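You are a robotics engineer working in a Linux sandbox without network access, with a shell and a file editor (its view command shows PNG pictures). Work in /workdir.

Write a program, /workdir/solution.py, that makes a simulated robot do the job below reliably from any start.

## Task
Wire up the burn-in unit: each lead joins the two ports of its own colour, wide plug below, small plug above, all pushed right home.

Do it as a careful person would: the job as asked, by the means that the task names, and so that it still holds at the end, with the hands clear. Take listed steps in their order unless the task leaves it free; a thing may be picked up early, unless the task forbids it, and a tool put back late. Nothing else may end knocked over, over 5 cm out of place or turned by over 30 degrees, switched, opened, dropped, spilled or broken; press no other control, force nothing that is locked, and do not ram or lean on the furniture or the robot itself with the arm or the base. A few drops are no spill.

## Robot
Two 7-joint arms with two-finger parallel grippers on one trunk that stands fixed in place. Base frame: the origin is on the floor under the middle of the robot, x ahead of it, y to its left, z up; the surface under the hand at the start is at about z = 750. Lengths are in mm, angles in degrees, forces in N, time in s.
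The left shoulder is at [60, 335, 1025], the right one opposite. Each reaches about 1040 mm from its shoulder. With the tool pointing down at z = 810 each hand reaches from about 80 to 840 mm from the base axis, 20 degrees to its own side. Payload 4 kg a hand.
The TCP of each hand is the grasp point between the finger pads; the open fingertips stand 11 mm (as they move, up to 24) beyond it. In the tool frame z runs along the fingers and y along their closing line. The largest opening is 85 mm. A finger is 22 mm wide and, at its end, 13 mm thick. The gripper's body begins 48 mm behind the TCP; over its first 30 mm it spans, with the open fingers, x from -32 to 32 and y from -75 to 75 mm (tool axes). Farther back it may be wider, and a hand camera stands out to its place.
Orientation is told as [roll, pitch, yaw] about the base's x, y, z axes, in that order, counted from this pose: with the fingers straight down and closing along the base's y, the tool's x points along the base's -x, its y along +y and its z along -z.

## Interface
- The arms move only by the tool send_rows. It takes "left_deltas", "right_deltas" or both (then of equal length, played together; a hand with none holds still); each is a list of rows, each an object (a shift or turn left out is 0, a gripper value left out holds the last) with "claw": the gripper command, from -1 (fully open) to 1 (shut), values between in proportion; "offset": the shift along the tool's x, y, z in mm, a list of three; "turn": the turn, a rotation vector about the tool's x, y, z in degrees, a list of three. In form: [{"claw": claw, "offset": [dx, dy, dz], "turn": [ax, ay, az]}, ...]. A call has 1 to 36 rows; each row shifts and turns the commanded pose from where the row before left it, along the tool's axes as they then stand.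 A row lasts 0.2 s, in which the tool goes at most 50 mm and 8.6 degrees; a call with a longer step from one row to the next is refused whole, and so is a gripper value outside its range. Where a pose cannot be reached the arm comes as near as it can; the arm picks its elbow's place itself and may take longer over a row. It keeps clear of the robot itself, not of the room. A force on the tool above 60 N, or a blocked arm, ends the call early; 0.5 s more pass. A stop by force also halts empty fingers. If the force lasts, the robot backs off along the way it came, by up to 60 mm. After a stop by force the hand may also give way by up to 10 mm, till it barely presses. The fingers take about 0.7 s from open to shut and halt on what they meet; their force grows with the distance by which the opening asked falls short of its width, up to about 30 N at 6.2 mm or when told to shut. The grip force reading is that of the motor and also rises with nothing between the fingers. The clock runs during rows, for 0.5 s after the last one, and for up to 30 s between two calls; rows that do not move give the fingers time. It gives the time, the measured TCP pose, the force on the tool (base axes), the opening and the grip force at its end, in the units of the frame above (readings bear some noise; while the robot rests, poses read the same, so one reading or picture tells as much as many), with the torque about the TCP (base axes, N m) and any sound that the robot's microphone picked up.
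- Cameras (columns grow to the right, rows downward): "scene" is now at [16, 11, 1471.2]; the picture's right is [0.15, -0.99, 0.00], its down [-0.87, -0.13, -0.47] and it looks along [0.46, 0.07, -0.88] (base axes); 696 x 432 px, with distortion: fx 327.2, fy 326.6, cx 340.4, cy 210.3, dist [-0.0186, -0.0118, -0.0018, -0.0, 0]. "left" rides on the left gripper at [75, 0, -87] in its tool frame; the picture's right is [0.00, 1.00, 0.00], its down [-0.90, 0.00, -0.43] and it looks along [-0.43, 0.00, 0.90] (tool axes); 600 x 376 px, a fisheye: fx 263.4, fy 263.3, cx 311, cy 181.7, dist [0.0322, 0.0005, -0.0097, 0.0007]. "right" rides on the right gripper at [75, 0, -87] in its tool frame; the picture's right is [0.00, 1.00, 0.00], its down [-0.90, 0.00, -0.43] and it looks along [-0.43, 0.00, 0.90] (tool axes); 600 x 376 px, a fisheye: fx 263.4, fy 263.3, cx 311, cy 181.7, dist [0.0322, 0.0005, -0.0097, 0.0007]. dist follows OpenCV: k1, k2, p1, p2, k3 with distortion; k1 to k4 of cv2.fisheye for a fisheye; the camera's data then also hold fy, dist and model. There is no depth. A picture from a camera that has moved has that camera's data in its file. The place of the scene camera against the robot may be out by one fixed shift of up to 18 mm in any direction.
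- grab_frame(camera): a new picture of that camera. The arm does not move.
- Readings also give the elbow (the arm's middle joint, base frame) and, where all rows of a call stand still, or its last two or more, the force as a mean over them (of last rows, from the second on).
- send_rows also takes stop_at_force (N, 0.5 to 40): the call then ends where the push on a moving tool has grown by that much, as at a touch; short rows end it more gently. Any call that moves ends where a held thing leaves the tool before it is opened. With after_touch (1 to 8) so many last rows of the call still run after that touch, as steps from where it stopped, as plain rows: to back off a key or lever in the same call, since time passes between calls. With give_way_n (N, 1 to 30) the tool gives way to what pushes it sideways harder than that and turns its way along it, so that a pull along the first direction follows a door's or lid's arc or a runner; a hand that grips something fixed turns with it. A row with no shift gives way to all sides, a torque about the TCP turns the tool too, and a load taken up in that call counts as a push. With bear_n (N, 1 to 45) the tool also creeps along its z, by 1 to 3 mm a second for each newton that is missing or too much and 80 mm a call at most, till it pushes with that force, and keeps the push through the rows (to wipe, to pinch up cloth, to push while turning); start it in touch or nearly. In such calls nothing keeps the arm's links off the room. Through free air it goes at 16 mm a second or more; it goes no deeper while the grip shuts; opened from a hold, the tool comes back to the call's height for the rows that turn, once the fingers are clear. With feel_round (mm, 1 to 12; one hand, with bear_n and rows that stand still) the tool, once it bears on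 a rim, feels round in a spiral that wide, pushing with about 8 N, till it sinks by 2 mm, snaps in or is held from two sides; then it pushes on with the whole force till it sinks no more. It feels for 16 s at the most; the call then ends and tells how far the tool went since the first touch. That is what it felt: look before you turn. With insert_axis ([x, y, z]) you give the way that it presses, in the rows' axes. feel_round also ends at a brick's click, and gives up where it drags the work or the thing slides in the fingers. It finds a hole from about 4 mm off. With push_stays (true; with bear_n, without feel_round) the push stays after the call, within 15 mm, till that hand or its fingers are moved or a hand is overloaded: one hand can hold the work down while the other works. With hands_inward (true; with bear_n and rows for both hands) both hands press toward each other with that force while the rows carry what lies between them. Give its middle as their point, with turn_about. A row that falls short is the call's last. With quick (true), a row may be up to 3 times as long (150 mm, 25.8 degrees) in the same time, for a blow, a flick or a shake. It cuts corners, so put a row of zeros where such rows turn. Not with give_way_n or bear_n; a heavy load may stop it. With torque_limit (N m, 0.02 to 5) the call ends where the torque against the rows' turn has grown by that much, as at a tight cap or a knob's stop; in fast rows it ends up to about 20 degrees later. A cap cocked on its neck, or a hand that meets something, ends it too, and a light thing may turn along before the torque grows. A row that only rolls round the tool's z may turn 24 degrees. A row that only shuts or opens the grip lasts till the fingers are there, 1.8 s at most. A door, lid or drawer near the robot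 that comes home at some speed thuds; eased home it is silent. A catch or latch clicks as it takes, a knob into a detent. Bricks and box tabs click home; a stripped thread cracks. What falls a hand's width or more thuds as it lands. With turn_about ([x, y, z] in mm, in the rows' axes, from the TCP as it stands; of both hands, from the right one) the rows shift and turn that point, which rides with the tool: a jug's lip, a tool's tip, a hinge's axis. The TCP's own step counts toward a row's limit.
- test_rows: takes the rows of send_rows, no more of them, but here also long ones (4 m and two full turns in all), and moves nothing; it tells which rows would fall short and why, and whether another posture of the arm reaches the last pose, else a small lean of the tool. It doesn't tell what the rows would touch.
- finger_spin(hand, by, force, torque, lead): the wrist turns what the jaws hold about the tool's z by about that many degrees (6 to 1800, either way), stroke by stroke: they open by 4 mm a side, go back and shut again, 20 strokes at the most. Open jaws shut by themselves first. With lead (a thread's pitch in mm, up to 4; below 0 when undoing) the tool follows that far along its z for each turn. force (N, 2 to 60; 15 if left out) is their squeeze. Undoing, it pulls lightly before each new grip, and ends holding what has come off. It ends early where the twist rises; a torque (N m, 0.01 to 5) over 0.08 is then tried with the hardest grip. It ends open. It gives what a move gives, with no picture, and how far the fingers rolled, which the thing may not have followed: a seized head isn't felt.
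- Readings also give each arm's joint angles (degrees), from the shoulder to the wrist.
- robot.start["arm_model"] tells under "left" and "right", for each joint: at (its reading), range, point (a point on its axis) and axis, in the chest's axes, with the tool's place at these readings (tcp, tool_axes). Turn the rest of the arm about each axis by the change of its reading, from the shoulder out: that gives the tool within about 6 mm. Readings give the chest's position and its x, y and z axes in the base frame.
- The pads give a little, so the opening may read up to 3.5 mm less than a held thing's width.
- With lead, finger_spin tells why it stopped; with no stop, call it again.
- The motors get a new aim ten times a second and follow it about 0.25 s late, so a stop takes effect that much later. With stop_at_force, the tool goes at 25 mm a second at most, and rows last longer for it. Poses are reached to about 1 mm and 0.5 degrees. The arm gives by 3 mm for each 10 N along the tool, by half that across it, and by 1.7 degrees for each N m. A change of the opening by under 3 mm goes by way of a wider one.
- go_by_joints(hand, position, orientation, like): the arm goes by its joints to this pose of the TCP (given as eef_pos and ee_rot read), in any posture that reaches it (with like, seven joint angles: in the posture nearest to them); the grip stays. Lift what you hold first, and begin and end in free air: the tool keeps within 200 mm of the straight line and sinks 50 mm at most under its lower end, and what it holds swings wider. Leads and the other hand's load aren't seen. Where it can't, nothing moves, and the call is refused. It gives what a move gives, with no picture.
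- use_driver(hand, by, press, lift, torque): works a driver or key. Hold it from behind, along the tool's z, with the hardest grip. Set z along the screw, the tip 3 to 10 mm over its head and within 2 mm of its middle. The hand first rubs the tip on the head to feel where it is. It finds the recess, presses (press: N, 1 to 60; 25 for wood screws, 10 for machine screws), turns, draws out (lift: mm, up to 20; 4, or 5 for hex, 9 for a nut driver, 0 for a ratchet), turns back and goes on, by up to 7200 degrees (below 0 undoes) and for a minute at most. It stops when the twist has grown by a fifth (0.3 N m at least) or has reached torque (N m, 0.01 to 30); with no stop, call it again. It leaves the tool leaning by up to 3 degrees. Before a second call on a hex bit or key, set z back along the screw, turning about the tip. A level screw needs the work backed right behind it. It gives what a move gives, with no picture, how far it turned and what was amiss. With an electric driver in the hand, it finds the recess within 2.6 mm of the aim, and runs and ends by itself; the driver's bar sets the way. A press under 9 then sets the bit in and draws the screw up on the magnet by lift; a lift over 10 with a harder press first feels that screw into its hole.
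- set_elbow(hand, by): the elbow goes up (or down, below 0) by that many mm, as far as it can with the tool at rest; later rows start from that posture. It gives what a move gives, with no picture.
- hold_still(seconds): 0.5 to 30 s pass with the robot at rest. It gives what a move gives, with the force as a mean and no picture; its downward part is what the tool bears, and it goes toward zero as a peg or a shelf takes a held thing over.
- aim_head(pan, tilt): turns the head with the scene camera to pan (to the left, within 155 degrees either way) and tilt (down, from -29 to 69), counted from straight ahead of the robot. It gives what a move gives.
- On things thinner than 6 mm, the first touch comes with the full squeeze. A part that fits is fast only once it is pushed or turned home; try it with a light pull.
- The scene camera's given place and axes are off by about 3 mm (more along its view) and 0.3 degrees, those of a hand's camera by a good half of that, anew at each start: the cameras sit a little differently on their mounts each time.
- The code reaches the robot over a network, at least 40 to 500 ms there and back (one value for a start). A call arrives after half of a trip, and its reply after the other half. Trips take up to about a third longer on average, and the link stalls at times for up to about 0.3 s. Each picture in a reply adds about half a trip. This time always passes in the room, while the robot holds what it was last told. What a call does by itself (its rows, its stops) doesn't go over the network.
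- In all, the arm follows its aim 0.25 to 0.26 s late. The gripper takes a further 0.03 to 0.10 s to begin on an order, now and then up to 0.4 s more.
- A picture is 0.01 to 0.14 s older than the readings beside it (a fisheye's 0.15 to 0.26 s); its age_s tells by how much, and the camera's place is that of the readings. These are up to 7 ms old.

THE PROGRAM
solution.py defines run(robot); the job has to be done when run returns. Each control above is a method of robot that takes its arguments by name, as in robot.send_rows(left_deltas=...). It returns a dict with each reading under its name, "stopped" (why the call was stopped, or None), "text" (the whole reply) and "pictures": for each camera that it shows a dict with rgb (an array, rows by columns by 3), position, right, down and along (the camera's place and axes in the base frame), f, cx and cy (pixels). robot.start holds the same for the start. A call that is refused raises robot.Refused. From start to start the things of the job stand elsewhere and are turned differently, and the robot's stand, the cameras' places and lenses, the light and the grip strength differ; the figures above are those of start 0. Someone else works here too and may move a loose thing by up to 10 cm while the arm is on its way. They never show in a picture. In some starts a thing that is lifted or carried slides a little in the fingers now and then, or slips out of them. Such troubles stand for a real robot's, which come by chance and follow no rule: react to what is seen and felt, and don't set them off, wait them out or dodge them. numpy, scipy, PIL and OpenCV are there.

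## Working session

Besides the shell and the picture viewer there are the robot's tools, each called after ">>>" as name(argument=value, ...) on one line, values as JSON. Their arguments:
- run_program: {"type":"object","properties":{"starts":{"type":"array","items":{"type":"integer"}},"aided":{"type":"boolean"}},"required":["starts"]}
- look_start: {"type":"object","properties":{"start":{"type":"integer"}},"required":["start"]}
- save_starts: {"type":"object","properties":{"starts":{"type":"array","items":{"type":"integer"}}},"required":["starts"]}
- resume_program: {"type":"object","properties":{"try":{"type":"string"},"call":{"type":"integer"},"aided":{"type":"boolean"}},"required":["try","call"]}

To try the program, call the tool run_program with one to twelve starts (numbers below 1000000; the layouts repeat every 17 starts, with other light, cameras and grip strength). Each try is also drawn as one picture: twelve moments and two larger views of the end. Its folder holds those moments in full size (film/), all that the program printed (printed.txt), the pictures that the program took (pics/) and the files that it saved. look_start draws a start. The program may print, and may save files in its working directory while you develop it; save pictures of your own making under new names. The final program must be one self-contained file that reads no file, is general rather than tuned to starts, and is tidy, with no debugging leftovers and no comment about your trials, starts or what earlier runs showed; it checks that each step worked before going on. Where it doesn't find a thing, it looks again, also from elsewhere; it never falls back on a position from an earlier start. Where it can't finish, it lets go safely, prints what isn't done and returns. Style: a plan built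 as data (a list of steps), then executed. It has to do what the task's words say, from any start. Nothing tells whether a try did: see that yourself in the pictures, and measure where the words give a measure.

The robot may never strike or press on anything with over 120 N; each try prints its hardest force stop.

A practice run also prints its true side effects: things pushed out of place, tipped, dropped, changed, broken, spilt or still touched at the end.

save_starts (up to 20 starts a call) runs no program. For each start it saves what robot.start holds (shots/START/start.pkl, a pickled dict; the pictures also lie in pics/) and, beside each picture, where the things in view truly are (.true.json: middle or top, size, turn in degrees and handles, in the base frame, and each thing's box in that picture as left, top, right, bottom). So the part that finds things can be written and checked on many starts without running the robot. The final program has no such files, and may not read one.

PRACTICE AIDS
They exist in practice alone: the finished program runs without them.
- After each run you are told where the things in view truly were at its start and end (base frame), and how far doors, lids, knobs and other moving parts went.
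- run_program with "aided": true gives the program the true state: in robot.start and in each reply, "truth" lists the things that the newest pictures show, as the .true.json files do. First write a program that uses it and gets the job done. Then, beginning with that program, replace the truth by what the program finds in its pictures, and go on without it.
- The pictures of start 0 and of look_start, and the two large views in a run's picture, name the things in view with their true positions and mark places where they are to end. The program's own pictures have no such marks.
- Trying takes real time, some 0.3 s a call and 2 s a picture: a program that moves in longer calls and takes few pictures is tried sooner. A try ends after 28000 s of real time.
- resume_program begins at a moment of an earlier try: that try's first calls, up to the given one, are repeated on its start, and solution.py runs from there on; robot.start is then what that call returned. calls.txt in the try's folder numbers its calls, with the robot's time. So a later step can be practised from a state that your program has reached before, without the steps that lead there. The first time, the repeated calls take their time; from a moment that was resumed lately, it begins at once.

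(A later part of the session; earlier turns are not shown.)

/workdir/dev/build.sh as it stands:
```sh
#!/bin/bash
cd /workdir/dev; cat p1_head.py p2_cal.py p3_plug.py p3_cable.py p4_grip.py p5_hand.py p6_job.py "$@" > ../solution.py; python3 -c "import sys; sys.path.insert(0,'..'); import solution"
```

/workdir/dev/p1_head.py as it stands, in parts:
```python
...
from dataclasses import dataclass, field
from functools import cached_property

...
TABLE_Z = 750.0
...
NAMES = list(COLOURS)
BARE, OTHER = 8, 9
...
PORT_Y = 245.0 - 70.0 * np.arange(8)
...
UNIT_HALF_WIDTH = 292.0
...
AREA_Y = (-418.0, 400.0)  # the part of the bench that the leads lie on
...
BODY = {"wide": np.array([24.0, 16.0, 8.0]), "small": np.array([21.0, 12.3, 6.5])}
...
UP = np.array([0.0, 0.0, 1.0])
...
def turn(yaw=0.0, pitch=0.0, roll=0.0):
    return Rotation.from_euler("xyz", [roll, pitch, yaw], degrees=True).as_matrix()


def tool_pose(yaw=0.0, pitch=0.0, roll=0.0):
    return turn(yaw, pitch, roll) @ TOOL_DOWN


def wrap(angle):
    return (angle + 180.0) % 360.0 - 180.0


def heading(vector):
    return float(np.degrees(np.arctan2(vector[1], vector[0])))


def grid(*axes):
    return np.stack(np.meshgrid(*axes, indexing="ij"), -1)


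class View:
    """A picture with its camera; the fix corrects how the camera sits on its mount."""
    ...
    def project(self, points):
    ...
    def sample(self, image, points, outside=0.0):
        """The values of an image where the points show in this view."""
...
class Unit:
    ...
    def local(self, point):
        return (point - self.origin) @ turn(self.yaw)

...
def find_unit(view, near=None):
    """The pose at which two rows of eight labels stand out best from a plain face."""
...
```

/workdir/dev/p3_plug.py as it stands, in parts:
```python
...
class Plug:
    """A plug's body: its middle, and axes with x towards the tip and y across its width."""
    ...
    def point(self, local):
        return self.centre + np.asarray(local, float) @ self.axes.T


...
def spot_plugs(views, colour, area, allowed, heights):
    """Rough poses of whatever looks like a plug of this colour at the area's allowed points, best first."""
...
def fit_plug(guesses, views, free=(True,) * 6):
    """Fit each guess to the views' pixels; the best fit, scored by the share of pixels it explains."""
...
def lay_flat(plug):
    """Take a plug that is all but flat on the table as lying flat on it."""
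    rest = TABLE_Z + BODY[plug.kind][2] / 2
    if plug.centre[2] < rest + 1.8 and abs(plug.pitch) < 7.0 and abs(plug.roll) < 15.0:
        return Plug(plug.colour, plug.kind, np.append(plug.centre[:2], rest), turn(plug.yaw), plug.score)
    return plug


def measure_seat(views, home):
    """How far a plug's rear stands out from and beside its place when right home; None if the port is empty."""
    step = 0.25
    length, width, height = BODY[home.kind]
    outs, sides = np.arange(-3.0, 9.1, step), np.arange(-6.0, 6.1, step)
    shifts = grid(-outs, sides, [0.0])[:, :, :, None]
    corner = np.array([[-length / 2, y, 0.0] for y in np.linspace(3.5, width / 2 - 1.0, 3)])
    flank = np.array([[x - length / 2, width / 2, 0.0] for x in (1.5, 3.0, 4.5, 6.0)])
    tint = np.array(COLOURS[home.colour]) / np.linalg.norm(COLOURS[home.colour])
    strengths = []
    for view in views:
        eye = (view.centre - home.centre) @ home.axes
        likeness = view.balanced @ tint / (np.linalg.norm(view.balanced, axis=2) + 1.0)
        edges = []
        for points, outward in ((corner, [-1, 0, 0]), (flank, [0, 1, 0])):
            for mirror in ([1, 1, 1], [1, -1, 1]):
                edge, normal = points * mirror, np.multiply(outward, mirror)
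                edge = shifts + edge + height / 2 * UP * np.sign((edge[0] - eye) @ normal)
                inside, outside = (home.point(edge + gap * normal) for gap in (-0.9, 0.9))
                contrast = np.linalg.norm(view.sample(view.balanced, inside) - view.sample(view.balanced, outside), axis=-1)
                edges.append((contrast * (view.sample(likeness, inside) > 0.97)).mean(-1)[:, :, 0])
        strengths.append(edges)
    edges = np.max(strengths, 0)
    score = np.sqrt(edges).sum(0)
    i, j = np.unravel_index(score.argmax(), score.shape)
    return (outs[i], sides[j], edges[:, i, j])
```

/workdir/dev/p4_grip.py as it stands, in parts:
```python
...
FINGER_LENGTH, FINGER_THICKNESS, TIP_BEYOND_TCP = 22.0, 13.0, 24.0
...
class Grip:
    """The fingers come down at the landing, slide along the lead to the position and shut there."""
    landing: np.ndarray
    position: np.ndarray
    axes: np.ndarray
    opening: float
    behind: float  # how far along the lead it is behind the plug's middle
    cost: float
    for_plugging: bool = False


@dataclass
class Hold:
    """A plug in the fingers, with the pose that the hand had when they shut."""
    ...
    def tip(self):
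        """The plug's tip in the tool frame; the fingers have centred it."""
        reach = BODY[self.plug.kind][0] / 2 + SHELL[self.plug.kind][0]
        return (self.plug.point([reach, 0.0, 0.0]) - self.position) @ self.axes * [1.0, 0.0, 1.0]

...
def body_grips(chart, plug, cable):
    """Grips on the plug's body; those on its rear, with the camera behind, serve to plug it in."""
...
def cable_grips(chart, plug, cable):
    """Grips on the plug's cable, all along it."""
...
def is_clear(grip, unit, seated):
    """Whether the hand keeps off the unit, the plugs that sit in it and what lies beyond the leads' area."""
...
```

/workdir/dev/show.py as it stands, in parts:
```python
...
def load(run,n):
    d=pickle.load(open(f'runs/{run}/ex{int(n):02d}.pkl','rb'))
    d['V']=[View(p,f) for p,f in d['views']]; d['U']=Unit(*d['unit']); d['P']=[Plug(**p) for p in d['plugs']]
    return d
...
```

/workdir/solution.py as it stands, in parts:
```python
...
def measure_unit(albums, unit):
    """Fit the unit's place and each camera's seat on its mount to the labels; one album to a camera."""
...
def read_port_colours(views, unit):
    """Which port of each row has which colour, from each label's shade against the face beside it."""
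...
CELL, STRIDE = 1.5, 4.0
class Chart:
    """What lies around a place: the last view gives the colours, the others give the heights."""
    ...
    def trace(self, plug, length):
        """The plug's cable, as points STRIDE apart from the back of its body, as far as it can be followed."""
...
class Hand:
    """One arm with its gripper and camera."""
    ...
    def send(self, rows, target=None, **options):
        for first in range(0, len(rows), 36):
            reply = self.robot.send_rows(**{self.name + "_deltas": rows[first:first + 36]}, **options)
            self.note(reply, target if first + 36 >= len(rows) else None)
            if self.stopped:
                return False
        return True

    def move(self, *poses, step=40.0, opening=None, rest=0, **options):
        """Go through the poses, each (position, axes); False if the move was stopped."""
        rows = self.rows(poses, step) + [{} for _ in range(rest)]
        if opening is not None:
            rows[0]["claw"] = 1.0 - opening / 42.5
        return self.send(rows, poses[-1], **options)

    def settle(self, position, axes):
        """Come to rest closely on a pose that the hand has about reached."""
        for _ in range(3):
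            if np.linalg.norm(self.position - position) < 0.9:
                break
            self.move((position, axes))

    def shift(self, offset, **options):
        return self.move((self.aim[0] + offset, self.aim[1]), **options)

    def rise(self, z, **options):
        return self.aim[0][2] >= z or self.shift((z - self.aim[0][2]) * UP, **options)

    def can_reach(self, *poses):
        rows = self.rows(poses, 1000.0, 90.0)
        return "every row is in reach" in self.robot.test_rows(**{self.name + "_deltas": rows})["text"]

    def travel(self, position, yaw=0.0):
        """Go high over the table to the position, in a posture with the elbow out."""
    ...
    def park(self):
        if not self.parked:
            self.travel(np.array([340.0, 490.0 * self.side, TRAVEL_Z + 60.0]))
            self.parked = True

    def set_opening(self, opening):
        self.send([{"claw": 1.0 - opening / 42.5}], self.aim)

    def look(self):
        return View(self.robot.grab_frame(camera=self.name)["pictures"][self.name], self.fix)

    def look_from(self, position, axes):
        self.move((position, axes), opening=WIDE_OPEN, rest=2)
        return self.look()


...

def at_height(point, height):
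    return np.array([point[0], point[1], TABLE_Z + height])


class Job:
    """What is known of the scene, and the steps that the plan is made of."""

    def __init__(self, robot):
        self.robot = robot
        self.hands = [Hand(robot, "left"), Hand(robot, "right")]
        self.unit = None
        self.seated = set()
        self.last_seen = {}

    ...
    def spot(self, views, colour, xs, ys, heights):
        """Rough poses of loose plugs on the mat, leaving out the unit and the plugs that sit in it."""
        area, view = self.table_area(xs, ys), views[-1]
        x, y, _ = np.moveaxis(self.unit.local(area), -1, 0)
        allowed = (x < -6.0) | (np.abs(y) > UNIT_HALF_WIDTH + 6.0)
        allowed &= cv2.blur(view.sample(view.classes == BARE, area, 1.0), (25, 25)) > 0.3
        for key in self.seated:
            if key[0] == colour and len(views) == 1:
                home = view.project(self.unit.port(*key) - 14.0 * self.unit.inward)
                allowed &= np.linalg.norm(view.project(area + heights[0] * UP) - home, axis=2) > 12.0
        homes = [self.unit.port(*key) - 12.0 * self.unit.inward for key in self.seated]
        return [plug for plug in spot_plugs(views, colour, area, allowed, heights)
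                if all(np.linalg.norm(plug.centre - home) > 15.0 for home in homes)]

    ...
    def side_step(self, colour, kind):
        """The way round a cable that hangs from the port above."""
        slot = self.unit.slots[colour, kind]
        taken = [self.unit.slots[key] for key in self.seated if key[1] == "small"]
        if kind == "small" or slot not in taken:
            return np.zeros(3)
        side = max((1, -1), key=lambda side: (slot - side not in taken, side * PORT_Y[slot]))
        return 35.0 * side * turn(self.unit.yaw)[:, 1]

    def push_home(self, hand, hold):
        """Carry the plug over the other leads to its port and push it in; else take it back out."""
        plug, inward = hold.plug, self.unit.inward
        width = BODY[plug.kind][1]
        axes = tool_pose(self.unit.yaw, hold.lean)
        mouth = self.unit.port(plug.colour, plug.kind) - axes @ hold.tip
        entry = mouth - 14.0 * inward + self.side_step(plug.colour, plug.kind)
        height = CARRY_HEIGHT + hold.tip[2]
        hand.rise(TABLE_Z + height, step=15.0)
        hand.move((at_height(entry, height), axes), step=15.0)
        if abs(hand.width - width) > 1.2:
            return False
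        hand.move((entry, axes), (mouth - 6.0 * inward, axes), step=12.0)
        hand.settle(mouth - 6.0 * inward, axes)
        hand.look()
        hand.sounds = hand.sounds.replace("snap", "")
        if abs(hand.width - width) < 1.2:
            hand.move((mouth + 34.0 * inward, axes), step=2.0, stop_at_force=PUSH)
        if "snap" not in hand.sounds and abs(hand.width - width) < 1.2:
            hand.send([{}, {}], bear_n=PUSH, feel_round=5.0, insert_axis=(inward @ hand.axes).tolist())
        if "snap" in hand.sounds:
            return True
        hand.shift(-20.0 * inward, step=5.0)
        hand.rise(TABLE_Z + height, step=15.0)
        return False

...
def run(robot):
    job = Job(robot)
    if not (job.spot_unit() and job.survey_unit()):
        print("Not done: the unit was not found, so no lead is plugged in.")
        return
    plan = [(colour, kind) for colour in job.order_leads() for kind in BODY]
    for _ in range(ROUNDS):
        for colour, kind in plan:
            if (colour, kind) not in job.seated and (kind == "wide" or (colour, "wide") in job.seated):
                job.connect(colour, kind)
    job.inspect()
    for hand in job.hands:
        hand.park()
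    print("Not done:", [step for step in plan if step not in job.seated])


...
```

View /workdir/v/a.png

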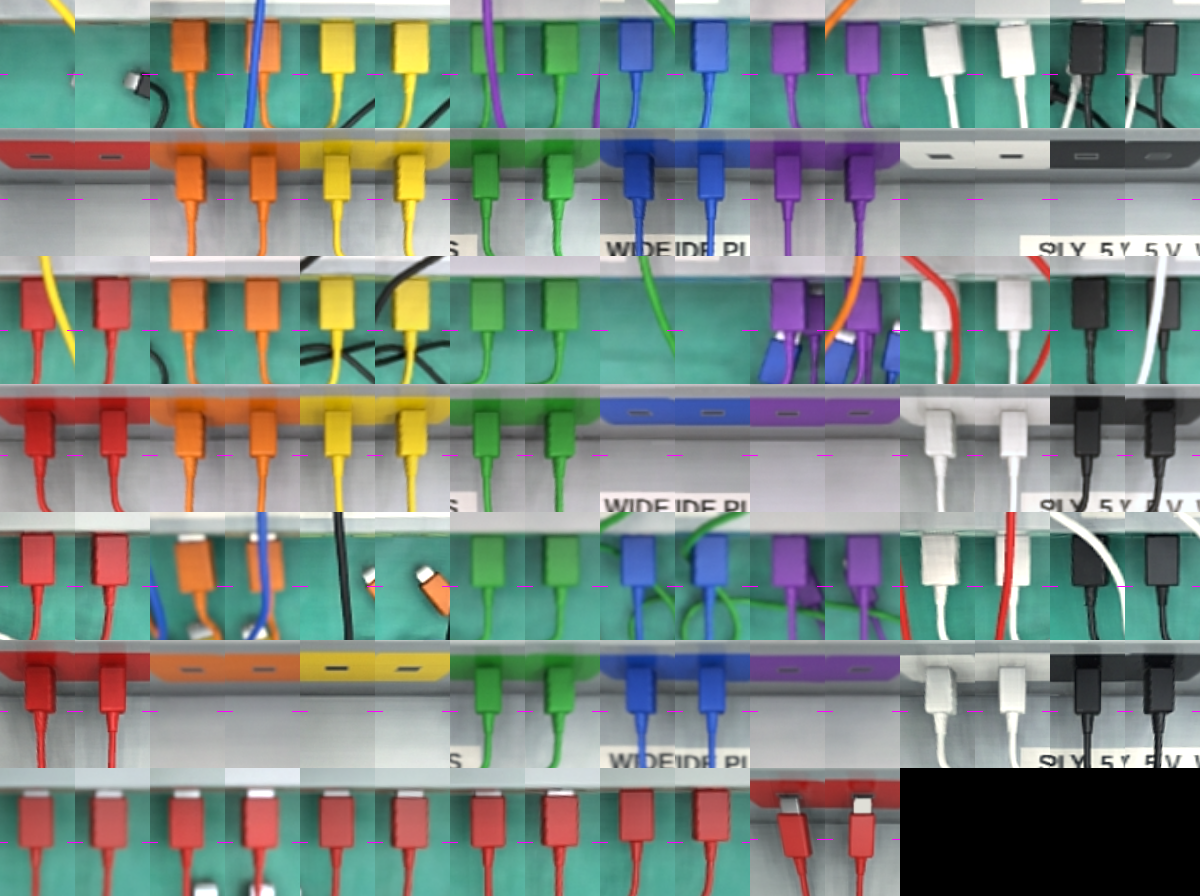

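```bash
cd /workdir; python3 - <<'EOF'
s=open('/workdir/dev/p3_plug.py').read()
s=s.replace("""    shifts = grid(-outs, sides, [0.0])[:, :, :, None]
""","""    shifts = grid(-outs, sides, [0.0])
""").replace("""> 0.97)).mean(-1)[:, :, 0])""","""> 0.95)).mean(-1))""").replace("""    return (outs[i], sides[j], edges[:, i, j])""","""    return (outs[i], sides[j]) if np.sort(edges[:, i, j])[1] > 15.0 else None""")
open('/workdir/dev/p3_plug.py','w').write(s)
s=open('/workdir/dev/p4_grip.py').read()
s=s.replace("""    for_plugging: bool = False
""","""    for_plugging: bool = False
    goal: tuple = None  # the pose of the hand that lays the plug down elsewhere
""")
s+='''

def set_goal(grip, chart, plug, spot, yaw):
    """Give the grip its pose for laying the plug on the spot, and the price of what hangs in the way there."""
    trailing = plug.point([40.0, 0.0, 0.0]) - grip.position
    swing = turn(yaw - heading(trailing))
    axes = tool_pose(heading(-swing @ grip.axes[:, 0]))
    position = at_height(spot + swing @ (grip.position - plug.centre), TIP_BEYOND_TCP + 2.5)
    grip.goal = position, axes
    if not grip.for_plugging:
        way = np.linspace(grip.position, position, 12)
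        hanging = chart.points[(chart.points[:, 2] > TABLE_Z + 12.0) & (chart.colours != NAMES.index(plug.colour))]
        swept = np.linalg.norm(hanging[:, None, :2] - way[:, :2], axis=2).min(1, initial=99.0) < 18.0
        grip.cost += min(0.5 * swept.sum() * CELL ** 2 / 100.0, 1.5)
    grip.cost += 0.3 * (abs(heading(-grip.axes[:, 0])) > 100.0) + 0.3 * (abs(heading(-axes[:, 0])) > 100.0)
'''
open('/workdir/dev/p4_grip.py','w').write(s)
s=open('/workdir/dev/p1_head.py').read()
s=s.replace('''def grid(*axes):''','''def at_height(point, height):
    return np.array([point[0], point[1], TABLE_Z + height])


def grid(*axes):''')
open('/workdir/dev/p1_head.py','w').write(s)
EOF
cat > dev/p6_job.py <<'EOF'


# ---------------------------------------------------------------- the job

ATTEMPTS, PASSES, ROUNDS = 6, 3, 3
LOOK_HEIGHT, CARRY_HEIGHT = 135.0, 120.0
CLOSE_VIEWS = ((45.0, 38.0, LOOK_HEIGHT), (45.0, -38.0, LOOK_HEIGHT), (-15.0, 0.0, LOOK_HEIGHT))
WIDE_VIEWS = ((80.0, 38.0, 185.0), (80.0, -38.0, 185.0), (20.0, 0.0, 185.0))
LOOPS_X, WAITING_X = -140.0, -168.0  # how far out the plugged leads hang, and where the others wait
LANES = np.linspace(-305.0, 325.0, 8)
CHECK_STATIONS = (-210.0, -70.0, 70.0, 210.0)
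SKIM = 12.0  # fingers raised by this much clear what lies on the table
TOUCH, SNAG, PUSH = 6.0, 5.0, 22.0


def other_kind(kind):
    return next(other for other in BODY if other != kind)


@dataclass
class Sighting:
    """A plug as a hand has seen it, with what lies around it and the run of its cable."""
    hand: Hand
    plug: Plug
    chart: Chart
    cable: np.ndarray


class Job:
    """What is known of the scene, and the steps that the plan is made of."""

    def __init__(self, robot):
        self.robot = robot
        self.hands = [Hand(robot, "left"), Hand(robot, "right")]
        self.unit = None
        self.last_seen = {}  # the foremost loose plug of each lead that hasn't been moved since
        self.row = []  # the colours of the leads from right to left
        self.drawn_back = set()
        self.seated = set()
        self.checked = set()

    def use(self, hand):
        for other in self.hands:
            if other is not hand:
                other.park()
        return hand

    def hand_over(self, point, hand=None):
        """Bring a hand high over the point: the one on that side, unless another is named."""
        hand = self.use(hand or self.hands[int(point[1] < 0)])
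        if hand.parked or np.linalg.norm((hand.position - point)[:2]) > 330.0 or abs(heading(-hand.axes[:, 0])) > 60.0:
            hand.travel(at_height(point, 230.0), self.unit.yaw)
        return hand

    def look(self, hand, place, offsets):
        """Views from these offsets of a place in the unit's frame."""
        return [hand.look_from(self.unit.point([place[0] + dx, place[1] + dy, z]), tool_pose(self.unit.yaw))
                for dx, dy, z in offsets]

    def home(self, colour, kind):
        """The plug as it sits when it is right home."""
        centre = self.unit.port(colour, kind) - (BODY[kind][0] / 2 - 1.0) * self.unit.inward
        return Plug(colour, kind, centre, turn(self.unit.yaw))

    # -- getting to know the scene

    def spot_unit(self):
        for hand in self.hands:
            hand.park()
        for pan, tilt in ((0, 58), (0, 48), (15, 55), (-15, 55)):
            self.robot.aim_head(pan=pan, tilt=tilt)
            self.robot.hold_still(seconds=0.5)
            self.unit = find_unit(View(self.robot.grab_frame(camera="scene")["pictures"]["scene"]))
            if self.unit is not None:
                return True
        return False

    def survey_unit(self):
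        stations = [(-10, 160, 185, 0, -25), (-20, 190, 170, 50, -20), (-20, 110, 170, -50, -20),
                    (-45, 90, 105, 0, -25), (-45, 210, 105, 0, -25), (-70, 140, 110, 0, 0)]
        albums = [[], []]
        for back in (0.0, 25.0, -15.0):
            for hand, album in zip(self.hands, albums):
                self.hand_over(self.unit.point([-90.0, 170.0 * hand.side, 0.0]), hand)
                album[:0] = [hand.look_from(self.unit.point([x - back, y * hand.side, z]),
                                            tool_pose(self.unit.yaw + yaw * hand.side, pitch)).picture
                             for x, y, z, yaw, pitch in stations]
            rough = [find_unit(View(album[0]), self.unit) or self.unit for album in albums]
            fit = measure_unit(albums, Unit(np.mean([u.origin for u in rough], 0), np.mean([u.yaw for u in rough])))
            if fit is not None:
                self.unit, (self.hands[0].fix, self.hands[1].fix) = fit
                self.unit.slots = read_port_colours([View(picture, hand.fix) for hand, album in zip(self.hands, albums)
                                                     for picture in album], self.unit)
                return True
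        return False

    def survey_leads(self):
        """Look along the table for each lead's foremost plug."""
        if len(self.last_seen) == len(NAMES):
            return
        sightings = {colour: [] for colour in NAMES}
        stations = np.linspace(-330.0, 310.0, 5)
        for y in stations if self.hands[0].parked else stations[::-1]:
            views = self.look(self.hand_over(self.unit.point([-75.0, y, 0.0])), (-75.0, y), [(0.0, 0.0, 215.0)])
            for colour in NAMES:
                sightings[colour] += self.spot(views, colour, (-250, 100), (y - 115, y + 115), [5])
        for colour, plugs in sightings.items():
            if plugs:
                best = max(plug.score for plug in plugs)
                self.last_seen[colour] = max((plug for plug in plugs if plug.score > 0.7 * best),
                                             key=lambda plug: plug.centre @ self.unit.inward)
        self.row = self.row or sorted(NAMES, key=lambda colour: self.unit.local(
            self.last_seen.get(colour, self.home(colour, "wide")).point([-70.0, 0.0, 0.0]))[1])

    def order_leads(self):
        """The order in which the fewest plugged leads hang where another one is yet to be picked up."""
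        ports = np.array([[PORT_Y[self.unit.slots[colour, kind]] for kind in BODY] for colour in self.row])
        pickups = 0.7 * LANES + 0.3 * ports[:, 0] - 20.0
        covers = np.exp(-((ports.mean(1)[:, None] - pickups) / 70.0) ** 2) + 0.2 * (ports[:, 1:] == ports[:, 0])
        orders = np.array(list(permutations(range(len(self.row)))))
        costs = np.triu(covers[orders[:, :, None], orders[:, None, :]], 1).sum((1, 2))
        costs += 0.02 * np.abs(np.diff(LANES[orders] > 0)).sum(1)
        return [self.row[i] for i in orders[costs.argmin()]]

    # -- finding a plug

    def spot(self, views, colour, xs, ys, heights):
        """Rough poses of loose plugs on the mat, leaving out the unit and the plugs that sit in it."""
        place = grid(np.arange(*xs, 2.0), np.arange(*ys, 2.0), [0.0])[:, :, 0]
        area, view = self.unit.point(place), views[-1]
        x, y, _ = np.moveaxis(place, -1, 0)
        allowed = ((x < -6.0) | (np.abs(y) > UNIT_HALF_WIDTH + 6.0)) & (y > AREA_Y[0] - 20.0) & (y < AREA_Y[1])
        allowed &= cv2.blur(view.sample(view.classes == BARE, area, 1.0), (25, 25)) > 0.3
        homes = [self.home(*key).centre for key in self.seated if key[0] == colour]
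        for home in homes * (len(views) == 1):
            allowed &= np.linalg.norm(view.project(area + heights[0] * UP) - view.project(home), axis=2) > 12.0
        return [plug for plug in spot_plugs(views, colour, area, allowed, heights)
                if all(np.linalg.norm(plug.centre - home) > 15.0 for home in homes)]

    def guesses(self, colour):
        """Where a loose plug of the colour may lie: where it was seen, then what shows from place to place."""
        seated = [self.home(*key) for key in self.seated if key[0] == colour]
        lane = LANES[self.row.index(colour)]
        first = 0.5 * (lane + self.unit.local(seated[0].centre)[1]) if seated else lane
        if colour in self.last_seen:
            yield self.last_seen[colour]
        others = sorted(np.arange(-330.0, 331.0, 165.0), key=lambda y: abs(y - first))
        for x, y in [(-80.0, first)] + [(x, y) for x in (-150.0, -40.0) for y in others]:
            views = self.look(self.hand_over(self.unit.point([x, y, 0.0])), (x, y), [(0.0, 0.0, 230.0)])
            yield from self.spot(views, colour, (-300, 100), (y - 230, y + 230), [5])[:6]

    def examine(self, hand, guess, offsets):
        """Three views of a place, and the plugs of the guess's colour that they show there."""
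        x, y, _ = self.unit.local(guess.centre)
        middle = guess.point([-85.0, 0.0, 0.0]) if offsets is WIDE_VIEWS else guess.centre
        views = self.look(hand, self.unit.local(middle), offsets)
        guesses = self.spot(views, guess.colour, (x - 60, x + 60), (y - 70, y + 70), [5, 12, 20, 30, 42])
        plugs = []
        while guesses and len(plugs) < 3:
            first = guesses[0]
            same = [g for g in guesses if np.linalg.norm(g.centre - first.centre) < 16.0]
            guesses = [g for g in guesses if np.linalg.norm(g.centre - first.centre) >= 16.0]
            plugs.append(fit_plug([g for g in same if g.score > first.score - 0.25][:4], views))
        return views, [lay_flat(plug) for plug in plugs if plug is not None and plug.score > 0.4]

    def find_plug(self, colour, kind=None):
        """A close look at one plug of a lead or, with no kind named, a wider one at its foremost plug."""
        examined = []
        for guess in self.guesses(colour):
            if any(np.linalg.norm(guess.centre - point) < 35.0 for point in examined):
                continue
            examined.append(guess.centre)
            goal = self.unit.port(colour, kind) if kind else guess.centre
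            hand = self.hand_over(guess.centre, self.hands[int(guess.centre[1] + goal[1] < 0)])
            views, plugs = self.examine(hand, guess, CLOSE_VIEWS if kind else WIDE_VIEWS)
            plugs = sorted((plug for plug in plugs if kind in (None, plug.kind)), key=lambda plug: -plug.score)
            if plugs:
                plug = plugs[0] if kind else max(plugs[:2], key=lambda plug: plug.centre @ self.unit.inward)
                chart = Chart(views, self.unit, plug.point([-40.0, 0.0, 0.0]), 150.0)
                return Sighting(hand, plug, chart, chart.trace(plug, 110.0 if kind else 160.0))
        return None

    # -- handling a plug

    def choose_grip(self, sighting, grips, tried=()):
        """The cheapest grip that a hand can reach, passing over ways that have just failed."""
        port = self.home(sighting.plug.colour, sighting.plug.kind).centre + 21.0 * UP
        ruled_out = set()
        for grip in sorted(grips, key=lambda grip: grip.cost + sum(0.5 * (np.linalg.norm(grip.landing - spot) < 6.0)
                                                                   for spot in tried)):
            way = grip.behind, round(heading(grip.axes[:, 0]) / 10.0)
            if way in ruled_out or not is_clear(grip, self.unit, self.seated):
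                continue
            poses = [(at_height(grip.landing, LOOK_HEIGHT), grip.axes), (grip.position, grip.axes)]
            poses += [poses[0], (port, tool_pose(self.unit.yaw))] if grip.for_plugging else [grip.goal]
            for hand in sorted(self.hands, key=lambda hand: hand is not sighting.hand):
                if hand.can_reach(*poses):
                    return hand, grip
            ruled_out.add(way)
        return None

    def take_hold(self, hand, plug, grip):
        """Come down on the grip and shut the fingers; None, with the hand empty and clear, if it did not take."""
        self.last_seen.pop(plug.colour, None)
        self.checked.clear()
        hover = grip.landing + SKIM * UP
        self.hand_over(hover, hand)
        hand.move((at_height(hover, max(LOOK_HEIGHT, hover[2] - TABLE_Z + 40.0)), grip.axes), opening=grip.opening, rest=2)
        if self.seated:
            hand.move((hover, grip.axes), step=5.0, stop_at_force=TOUCH)
        else:
            hand.move((hover + 10.0 * UP, grip.axes), step=20.0)
        if not hand.stopped:
            hand.settle(hover, grip.axes)
            hand.move((grip.landing, grip.axes), step=3.0, stop_at_force=TOUCH)
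        if np.linalg.norm(hand.position - grip.landing) < 3.5:
            hand.move((grip.position, grip.axes), step=4.0, stop_at_force=SNAG)
        if np.linalg.norm(hand.position - grip.position) < 3.5:
            hand.set_opening(0.0)
            if 0.5 < hand.width < BODY[plug.kind][1] + 5.0:
                return Hold(plug, grip, hand.position, hand.axes)
        self.let_go(hand, grip.opening)
        return None

    def carry(self, hand, *poses, step=12.0):
        """Move what the hand holds; once there are plugged leads, stop where it snags on one."""
        if self.seated:
            return hand.move(*poses, step=5.0, stop_at_force=SNAG)
        return hand.move(*poses, step=step)

    def let_go(self, hand, opening):
        hand.set_opening(opening)
        hand.shift(-25.0 * hand.axes[:, 2], step=12.0)
        hand.rise(TABLE_Z + LOOK_HEIGHT, step=20.0)

    def put_down(self, hand, hold):
        """Take what the hand holds to the grip's goal, as low as it is, so that the lead trails on the table."""
        position, axes = hold.grip.goal
        lift = max(hand.position[2], position[2] + SKIM) - position[2]
        raised = at_height(hand.position, position[2] + lift - TABLE_Z)
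        if not (hand.can_reach(hold.grip.goal) and self.carry(hand, (raised, hand.aim[1]), (position + lift * UP, axes))):
            position, axes = at_height(hand.position, position[2] - TABLE_Z + 3.0), hand.axes
        hand.move((position, axes), step=4.0, stop_at_force=TOUCH)
        self.let_go(hand, hold.grip.opening)

    def side_step(self, colour, kind):
        """The way round a cable that hangs from the port above."""
        slot = self.unit.slots[colour, kind]
        taken = [self.unit.slots[key] for key in self.seated if key[1] == "small"]
        if kind == "small" or slot not in taken:
            return np.zeros(3)
        side = max((1, -1), key=lambda side: (slot - side not in taken, side * PORT_Y[slot]))
        return 35.0 * side * turn(self.unit.yaw)[:, 1]

    def push_home(self, hand, hold):
        """Carry the plug over the other leads to its port and push it in; else take it back out."""
        plug, inward = hold.plug, self.unit.inward
        axes = tool_pose(self.unit.yaw, hold.lean)
        mouth = self.unit.port(plug.colour, plug.kind) - axes @ hold.tip
        entry = mouth - 14.0 * inward + self.side_step(plug.colour, plug.kind)
        height = CARRY_HEIGHT + hold.tip[2]
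        drawn = hand.position - 10.0 * turn(plug.yaw)[:, 0] + 4.0 * UP

        def holding():
            return abs(hand.width - BODY[plug.kind][1]) < 1.2

        if not (holding() and self.carry(hand, (drawn, hold.axes), (at_height(drawn, height), hold.axes))
                and holding() and self.carry(hand, (at_height(entry, height), axes))):
            return False
        hand.sounds = ""
        if holding() and self.carry(hand, (entry, axes), (mouth - 6.0 * inward, axes)):
            hand.settle(mouth - 6.0 * inward, axes)
            if holding():
                hand.move((mouth + 34.0 * inward, axes), step=2.0, stop_at_force=PUSH)
            if "snap" not in hand.sounds and holding():
                hand.send([{}, {}], bear_n=PUSH, feel_round=5.0, insert_axis=(inward @ hand.axes).tolist())
            if "snap" in hand.sounds:
                return True
            hand.shift(-20.0 * inward, step=5.0)
        self.carry(hand, (at_height(hand.position, height), axes))
        return False

    # -- the steps of the plan

    def draw_back(self, colour):
        """Drag a lead by its cable into its lane, out of the way of where the plugged leads will hang."""
        lane = LANES[self.row.index(colour)]
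        if colour in self.last_seen:
            x, y, _ = self.unit.local(self.last_seen[colour].centre)
            if x < LOOPS_X and (colour in self.drawn_back or abs(y - lane) < 35.0):
                return
        sighting = self.find_plug(colour)
        if sighting is None:
            return
        plug, chart, cable = sighting.plug, sighting.chart, sighting.cable
        spot = self.unit.point([WAITING_X, lane + (20.0 if plug.kind == "wide" else -20.0), 0.0])
        grips = cable_grips(chart, plug, cable) + body_grips(chart, plug, cable)
        for grip in grips:
            grip.cost += abs(grip.behind - 140.0) / 70.0 + 1.7 * grip.for_plugging
            grip.for_plugging = False
            set_goal(grip, chart, plug, spot, self.unit.yaw)
        choice = self.choose_grip(sighting, grips)
        hold = choice and self.take_hold(choice[0], plug, choice[1])
        if hold:
            self.put_down(choice[0], hold)
            self.drawn_back.add(colour)

    def clear_spot(self, plug):
        """Where, and how turned, to lay a plug that can't be plugged in from where it lies."""
        y, yaw = self.unit.local(plug.centre)[1], wrap(plug.yaw - self.unit.yaw)
        anchor = plug.colour, other_kind(plug.kind)
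        if anchor not in self.seated:
            return self.unit.point([WAITING_X, np.clip(y, LANES[0], LANES[-1]), 0.0]), self.unit.yaw
        port = PORT_Y[self.unit.slots[anchor]]
        return self.unit.point([LOOPS_X - 10.0, np.clip(y, port - 110.0, port + 110.0), 0.0]), self.unit.yaw + np.clip(yaw, -90.0, 90.0)

    def connect(self, colour, kind):
        """Find a plug, take it and push it home; one that lies badly is first moved to a better place."""
        tried = []
        for _ in range(ATTEMPTS):
            if (colour, kind) in self.seated or (kind == "small" and (colour, "wide") not in self.seated):
                return
            sighting = self.find_plug(colour, kind)
            if sighting is None:
                return
            plug, chart, cable = sighting.plug, sighting.chart, sighting.cable
            grips = body_grips(chart, plug, cable) + cable_grips(chart, plug, cable)
            for grip in grips:
                grip.cost += (1.7 + grip.behind / 150.0) * (grip.behind > 20.0)
                set_goal(grip, chart, plug, *self.clear_spot(plug))
            choice = self.choose_grip(sighting, grips, tried)
            if choice is None:
                return
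            hand, grip = choice
            tried.append(grip.landing)
            hold = self.take_hold(hand, plug, grip)
            if hold and grip.for_plugging and self.push_home(hand, hold):
                self.let_go(hand, BODY[kind][1] + 10.0)
                self.seated.add((colour, kind))
            elif hold:
                self.put_down(hand, hold)

    def press_again(self, hand, home, out):
        """Take a plug that has worked loose in its port and push it home."""
        axes, opening = tool_pose(self.unit.yaw), BODY[home.kind][1] + 14.0
        position = home.point([-8.0 - out, 0.0, 0.0]) + (TIP_BEYOND_TCP - 4.0) * UP
        hand.move((at_height(position, 165.0), axes), opening=opening, rest=2)
        if hand.move((position + SKIM * UP, axes), step=5.0, stop_at_force=TOUCH):
            hand.settle(position + SKIM * UP, axes)
            if hand.move((position, axes), step=3.0, stop_at_force=TOUCH):
                hand.set_opening(0.0)
                hand.move((position + (out + 12.0) * self.unit.inward, axes), step=2.0, stop_at_force=PUSH)
        self.let_go(hand, opening)
        hand.rise(TABLE_Z + 165.0, step=20.0)

    def check_ports(self, station):
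        """Look from above at the ports near a station: press home what stands out, and note what is missing."""
        keys = [key for key, slot in self.unit.slots.items() if abs(PORT_Y[slot] - station) < 70.0]
        if self.checked.issuperset(self.seated.intersection(keys)):
            return
        hand = self.hand_over(self.unit.point([-60.0, station, 0.0]))
        for last in (False, False, True):
            hand.rise(TABLE_Z + 160.0)
            views = self.look(hand, (65.0, station), [(0.0, -35.0, 160.0), (0.0, 35.0, 160.0)])
            seats = {key: measure_seat(views, self.home(*key)) for key in keys}
            self.seated = self.seated.difference(keys) | {key for key in keys if seats[key] is not None}
            loose = [key for key in keys if seats[key] is not None and (seats[key][0] > 1.4 or abs(seats[key][1]) > 2.0)]
            self.checked.update(self.seated.intersection(keys).difference(loose))
            if last or not loose:
                return
            for key in loose:
                self.press_again(hand, self.home(*key), max(seats[key][0], 0.0))


def build_plan(job):
    """The steps, each a method of the job with its arguments; a step with nothing left to do does nothing."""
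    outside_in = job.row[:4] + job.row[:3:-1]
    clearing = [(job.draw_back, colour) for colour in outside_in] + [(job.survey_leads,)]
    wiring = [(job.connect, colour, kind) for colour in job.order_leads() for kind in BODY]
    checking = [(job.check_ports, station) for station in CHECK_STATIONS]
    return PASSES * clearing + ROUNDS * (wiring + checking)


def run(robot):
    job = Job(robot)
    if not (job.spot_unit() and job.survey_unit()):
        print("Not done: the unit was not found, so no lead is plugged in.")
        return
    job.survey_leads()
    for action, *arguments in build_plan(job):
        action(*arguments)
    for hand in job.hands:
        hand.park()
    missing = [f"{colour} {kind}" for colour in NAMES for kind in BODY if (colour, kind) not in job.checked]
    print("Not done: these plugs are not right home: " + ", ".join(missing) if missing else "All leads are plugged in.")
EOF
sed -i 's/^from functools import cached_property/from functools import cached_property\nfrom itertools import permutations/' dev/p1_head.py
cat > dev/p9_debug.py <<'EOF'


# ---- development logging (not part of the final program)
import time as _time, pickle as _pickle
_S = dict(clock=0.0, calls=0, n=0)
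_M = None
def _f(v): return "(" + ",".join("%.1f" % x for x in np.ravel(v)) + ")"
def _i(v): return "(" + ",".join("%.0f" % x for x in np.ravel(v)) + ")"
def _log(*a):
    with open("log.txt", "a") as f: print("[%d %.0fs]" % (_S["calls"], _S["clock"]), *a, file=f)
def _wrap(cls, name, after):
    inner = getattr(cls, name)
    def outer(*a, **k):
        r = inner(*a, **k); after(r, *a, **k); return r
    setattr(cls, name, outer)
def _noted(r, self, reply, target=None):
    _S["clock"] = reply["clock"]; _S["reply"] = reply
    h = [l for l in reply["text"].splitlines() if l.startswith("heard")]
    _M.write("%d %.0f %s %s ypr %s miss %s F %s w %.1f %s %s\n" % (_S["calls"], _S["clock"], self.name[0], _f(self.position), _f(reply[self.name + "_ee_rot"][::-1]), _f(self.position - target[0]) if target else "-", _f(self.force), self.width, (reply["stopped"] or "")[:30], " ".join(h))); _M.flush()
    if (h and h != ["heard: snap"]) or (reply["stopped"] and (np.linalg.norm(self.force) > 32 or "grown" not in reply["stopped"] and not h)): _log("    !", self.name, h, (reply["stopped"] or "")[:70], _f(self.force))
_wrap(Hand, "note", _noted)
def _pl(job, p): return "%s %s %s y%.0f p%.0f r%.0f sc%.2f" % (p.colour, p.kind, _i(job.unit.local(p.centre)), p.yaw, p.pitch, p.roll, p.score)
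_wrap(Job, "survey_unit", lambda r, j: (_S.update(job=j), _log("unit", r, _f(j.unit.origin), "%.2f" % j.unit.yaw, "".join(c[0] for k in BODY for c in sorted(NAMES, key=lambda c: j.unit.slots.get((c, k), 0))))))
_wrap(Job, "order_leads", lambda r, j: _log("order", r))
def _surveyed(r, j):
    t = " ".join("%s%s" % (c[:3], _i(j.unit.local(j.last_seen[c].centre)[:2]) if c in j.last_seen else "?") for c in j.row[::-1])
    if t != _S.get("t"): _log("SURVEY", t)
    _S["t"] = t
_wrap(Job, "survey_leads", _surveyed)
def _looked(r, j, hand, place, offsets):
    if len(offsets) < 3:
        for k, v in enumerate(r): _pickle.dump((v.picture, hand.fix, j.unit.origin, j.unit.yaw), open("%s%04d_%d.pkl" % ("ck" if len(offsets) == 2 else "sv" if offsets[0][2] == 215 else "ov", _S["calls"], k), "wb"))
_wrap(Job, "look", _looked)
def _examined(r, j, hand, guess, offsets):
    _S["n"] += 1
    _pickle.dump(dict(views=[(v.picture, hand.fix) for v in r[0]], colour=guess.colour, point=guess.centre, unit=(j.unit.origin, j.unit.yaw, j.unit.slots), seated=set(j.seated), plugs=[vars(p) for p in r[1]]), open("ex%02d.pkl" % _S["n"], "wb"))
    if not r[1]: _log("ex%d" % _S["n"], guess.colour, _i(j.unit.local(guess.centre)), "nothing")
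_wrap(Job, "examine", _examined)
_wrap(Job, "find_plug", lambda r, j, c, k=None: _S.update(p="ex%d " % _S["n"] + _pl(j, r.plug)) if r else _log("NOT FOUND", c, k))
def _grip(p, g): return "%s b%.0f sl%.0f o%.0f z%.1f c%.2f" % ("plug" if g.for_plugging else "SHIFT" if _S["job"].seated else "drag", g.behind, (g.landing - g.position) @ turn(p.yaw)[:, 0], g.opening, g.position[2] - 774, g.cost)
_wrap(Job, "choose_grip", lambda r, j, *a: r is None and _log(_S["p"], "NO GRIP"))
def _picked(r, j, h, p, g):
    _log(_S["p"], "|", h.name[0], _grip(p, g), "ok" if r else "FAIL", "w%.1f" % _S.get("w", -1)); _S.pop("w", 0); _S.pop("pos", 0)
_wrap(Job, "take_hold", _picked)
_wrap(Job, "carry", lambda r, j, h, *p, **k: r or _log("    SNAG", _i(j.unit.local(h.position)), _f(h.force), "w%.1f" % h.width))
_wrap(Hand, "set_opening", lambda r, h, o: o == 0 and _S.update(w=h.width, pos=h.position))
def _sent(r, h, rows, target=None, **o):
    if "feel_round" in o or o.get("stop_at_force") == PUSH and "snap" not in h.sounds:
        _log("    push" if "stop_at_force" in o else "    FEEL", _f(h.position - (target[0] - 34 * np.array([1, 0, 0]))) if target else _f(h.position), h.sounds, "w %.1f" % h.width, _f(h.force), "" if h.stopped else "unstopped")
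_wrap(Hand, "send", _sent)
_wrap(Job, "push_home", lambda r, j, h, p: r or _log("    PUSH FAILED w %.1f" % h.width))
_wrap(Job, "press_again", lambda r, j, h, p, o: _log("    PRESS AGAIN", p.colour, p.kind, o))
_seat = measure_seat
def measure_seat(views, home):
    r = _seat(views, home); _S.setdefault("seats", []).append("%s-%s%s" % (home.colour[:3], home.kind[0], "NONE" if r is None else _f(r)))
    if len(_S["seats"]) == 4: _log("seats", *_S.pop("seats"))
    return r
_run = run
class _Counting:
    def __init__(self, robot): self._r = robot
    def __getattr__(self, n):
        v = getattr(self._r, n)
        if n in ("start", "Refused"): return v
        def call(**k):
            _S["calls"] += 1
            return v(**k)
        return call
def run(robot):
    global _M; _M = open('moves.txt', 'w')
    _run(_Counting(robot))
EOF
dev/build.sh p9_debug.py && python3 - <<'EOF'
import sys; sys.path.insert(0,'/workdir'); sys.path.insert(0,'/workdir/dev')
import solution as S, pickle, numpy as np, time
d=pickle.load(open('/workdir/runs/017_start9/ex02.pkl','rb'))
j=S.Job.__new__(S.Job); j.unit=S.Unit(*d['unit']); j.row='green blue purple yellow orange white black red'.split(); j.seated=set()
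import os; os.chdir('/tmp')
print(j.order_leads())
V=[S.View(p,f) for p,f in d['views']]; p=S.lay_flat(S.Plug(**d['plugs'][0]))
t=time.time(); ch=S.Chart(V,j.unit,p.point([-40,0,0]),150.); c=ch.trace(p,160); print(time.time()-t)
G=S.cable_grips(ch,p,c)+S.body_grips(ch,p,c); print(len(G),time.time()-t)
for g in G: S.set_goal(g,ch,p,*j.clear_spot(p))
print(time.time()-t, min(G,key=lambda g:g.cost))
d=pickle.load(open('/workdir/runs/013_start5/ex01.pkl','rb')); j.unit=S.Unit(*d['unit'])
V=[S.View(p,f) for p,f in pickle.load(open('/workdir/runs/013_start5/insp70.pkl','rb'))]
print([S._seat(V,j.home(*k)) for k,s in j.unit.slots.items() if abs(S.PORT_Y[s]-70)<70])
EOF
sed -n 1,3p runs/013_start5/moves.txt | cut -c1-150; grep -h -o "[a-z].*" runs/013_start5/moves.txt | grep -o "w [0-9.]* [a-z].*" | cut -d' ' -f3- | sort | uniq -c | sort -rn | head
```

```text
['black', 'white', 'red', 'yellow', 'blue', 'purple', 'green', 'orange']
0.9206042289733887
552 1.0058729648590088
1.1061012744903564 Grip(landing=array([ 498.39944518, -269.57683591,  774.4       ]), position=array([ 498.39944518, -269.57683591,  774.4       ]), axes=array([[-0.98686004, -0.16157744,  0.        ],
       [-0.16157744,  0.98686004,  0.        ],
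       [ 0.        ,  0.        , -1.        ]]), opening=np.float64(16.2), behind=np.float64(28.0), cost=np.float64(0.0), for_plugging=False, goal=(array([ 395.64175262, -265.72147281,  776.5       ]), array([[-0.99996653, -0.00818157,  0.        ],
       [-0.00818157,  0.99996653,  0.        ],
       [ 0.        ,  0.        , -1.        ]])))
[(np.float64(0.75), np.float64(1.0)), (np.float64(0.75), np.float64(-0.5)), (np.float64(-1.0), np.float64(0.75)), (np.float64(0.25), np.float64(0.0))]
0 0 l (389.0,245.9,1110.4) ypr (0.1,-0.1,0.0) miss - F (0.5,-0.1,-0.3) w 85.1  
0 0 r (370.3,-66.0,1140.7) ypr (0.0,0.0,0.0) miss - F (-0.2,0.8,-0.1) w 85.5  
1 14 l (340.2,490.5,1040.4) ypr (0.2,-0.2,-0.2) miss - F (-0.3,-0.5,-0.4) w 85.1  
      3 stopped in row 15 (left hand): heard: snap
      3 stopped in row 14 (left hand): heard: snap
      2 stopped in row 16 (left hand): heard: snap
      2 stopped in row 15 (right hand) heard: snap
      2 stopped in row 14 (right hand) heard: snap
      2 stopped in row 13 (right hand) heard: snap
      1 stopped in row 3 (right hand): 
      1 stopped in row 2 (right hand): 
      1 stopped in row 17 (left hand): heard: snap
      1 stopped in row 14 (right hand) 
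```

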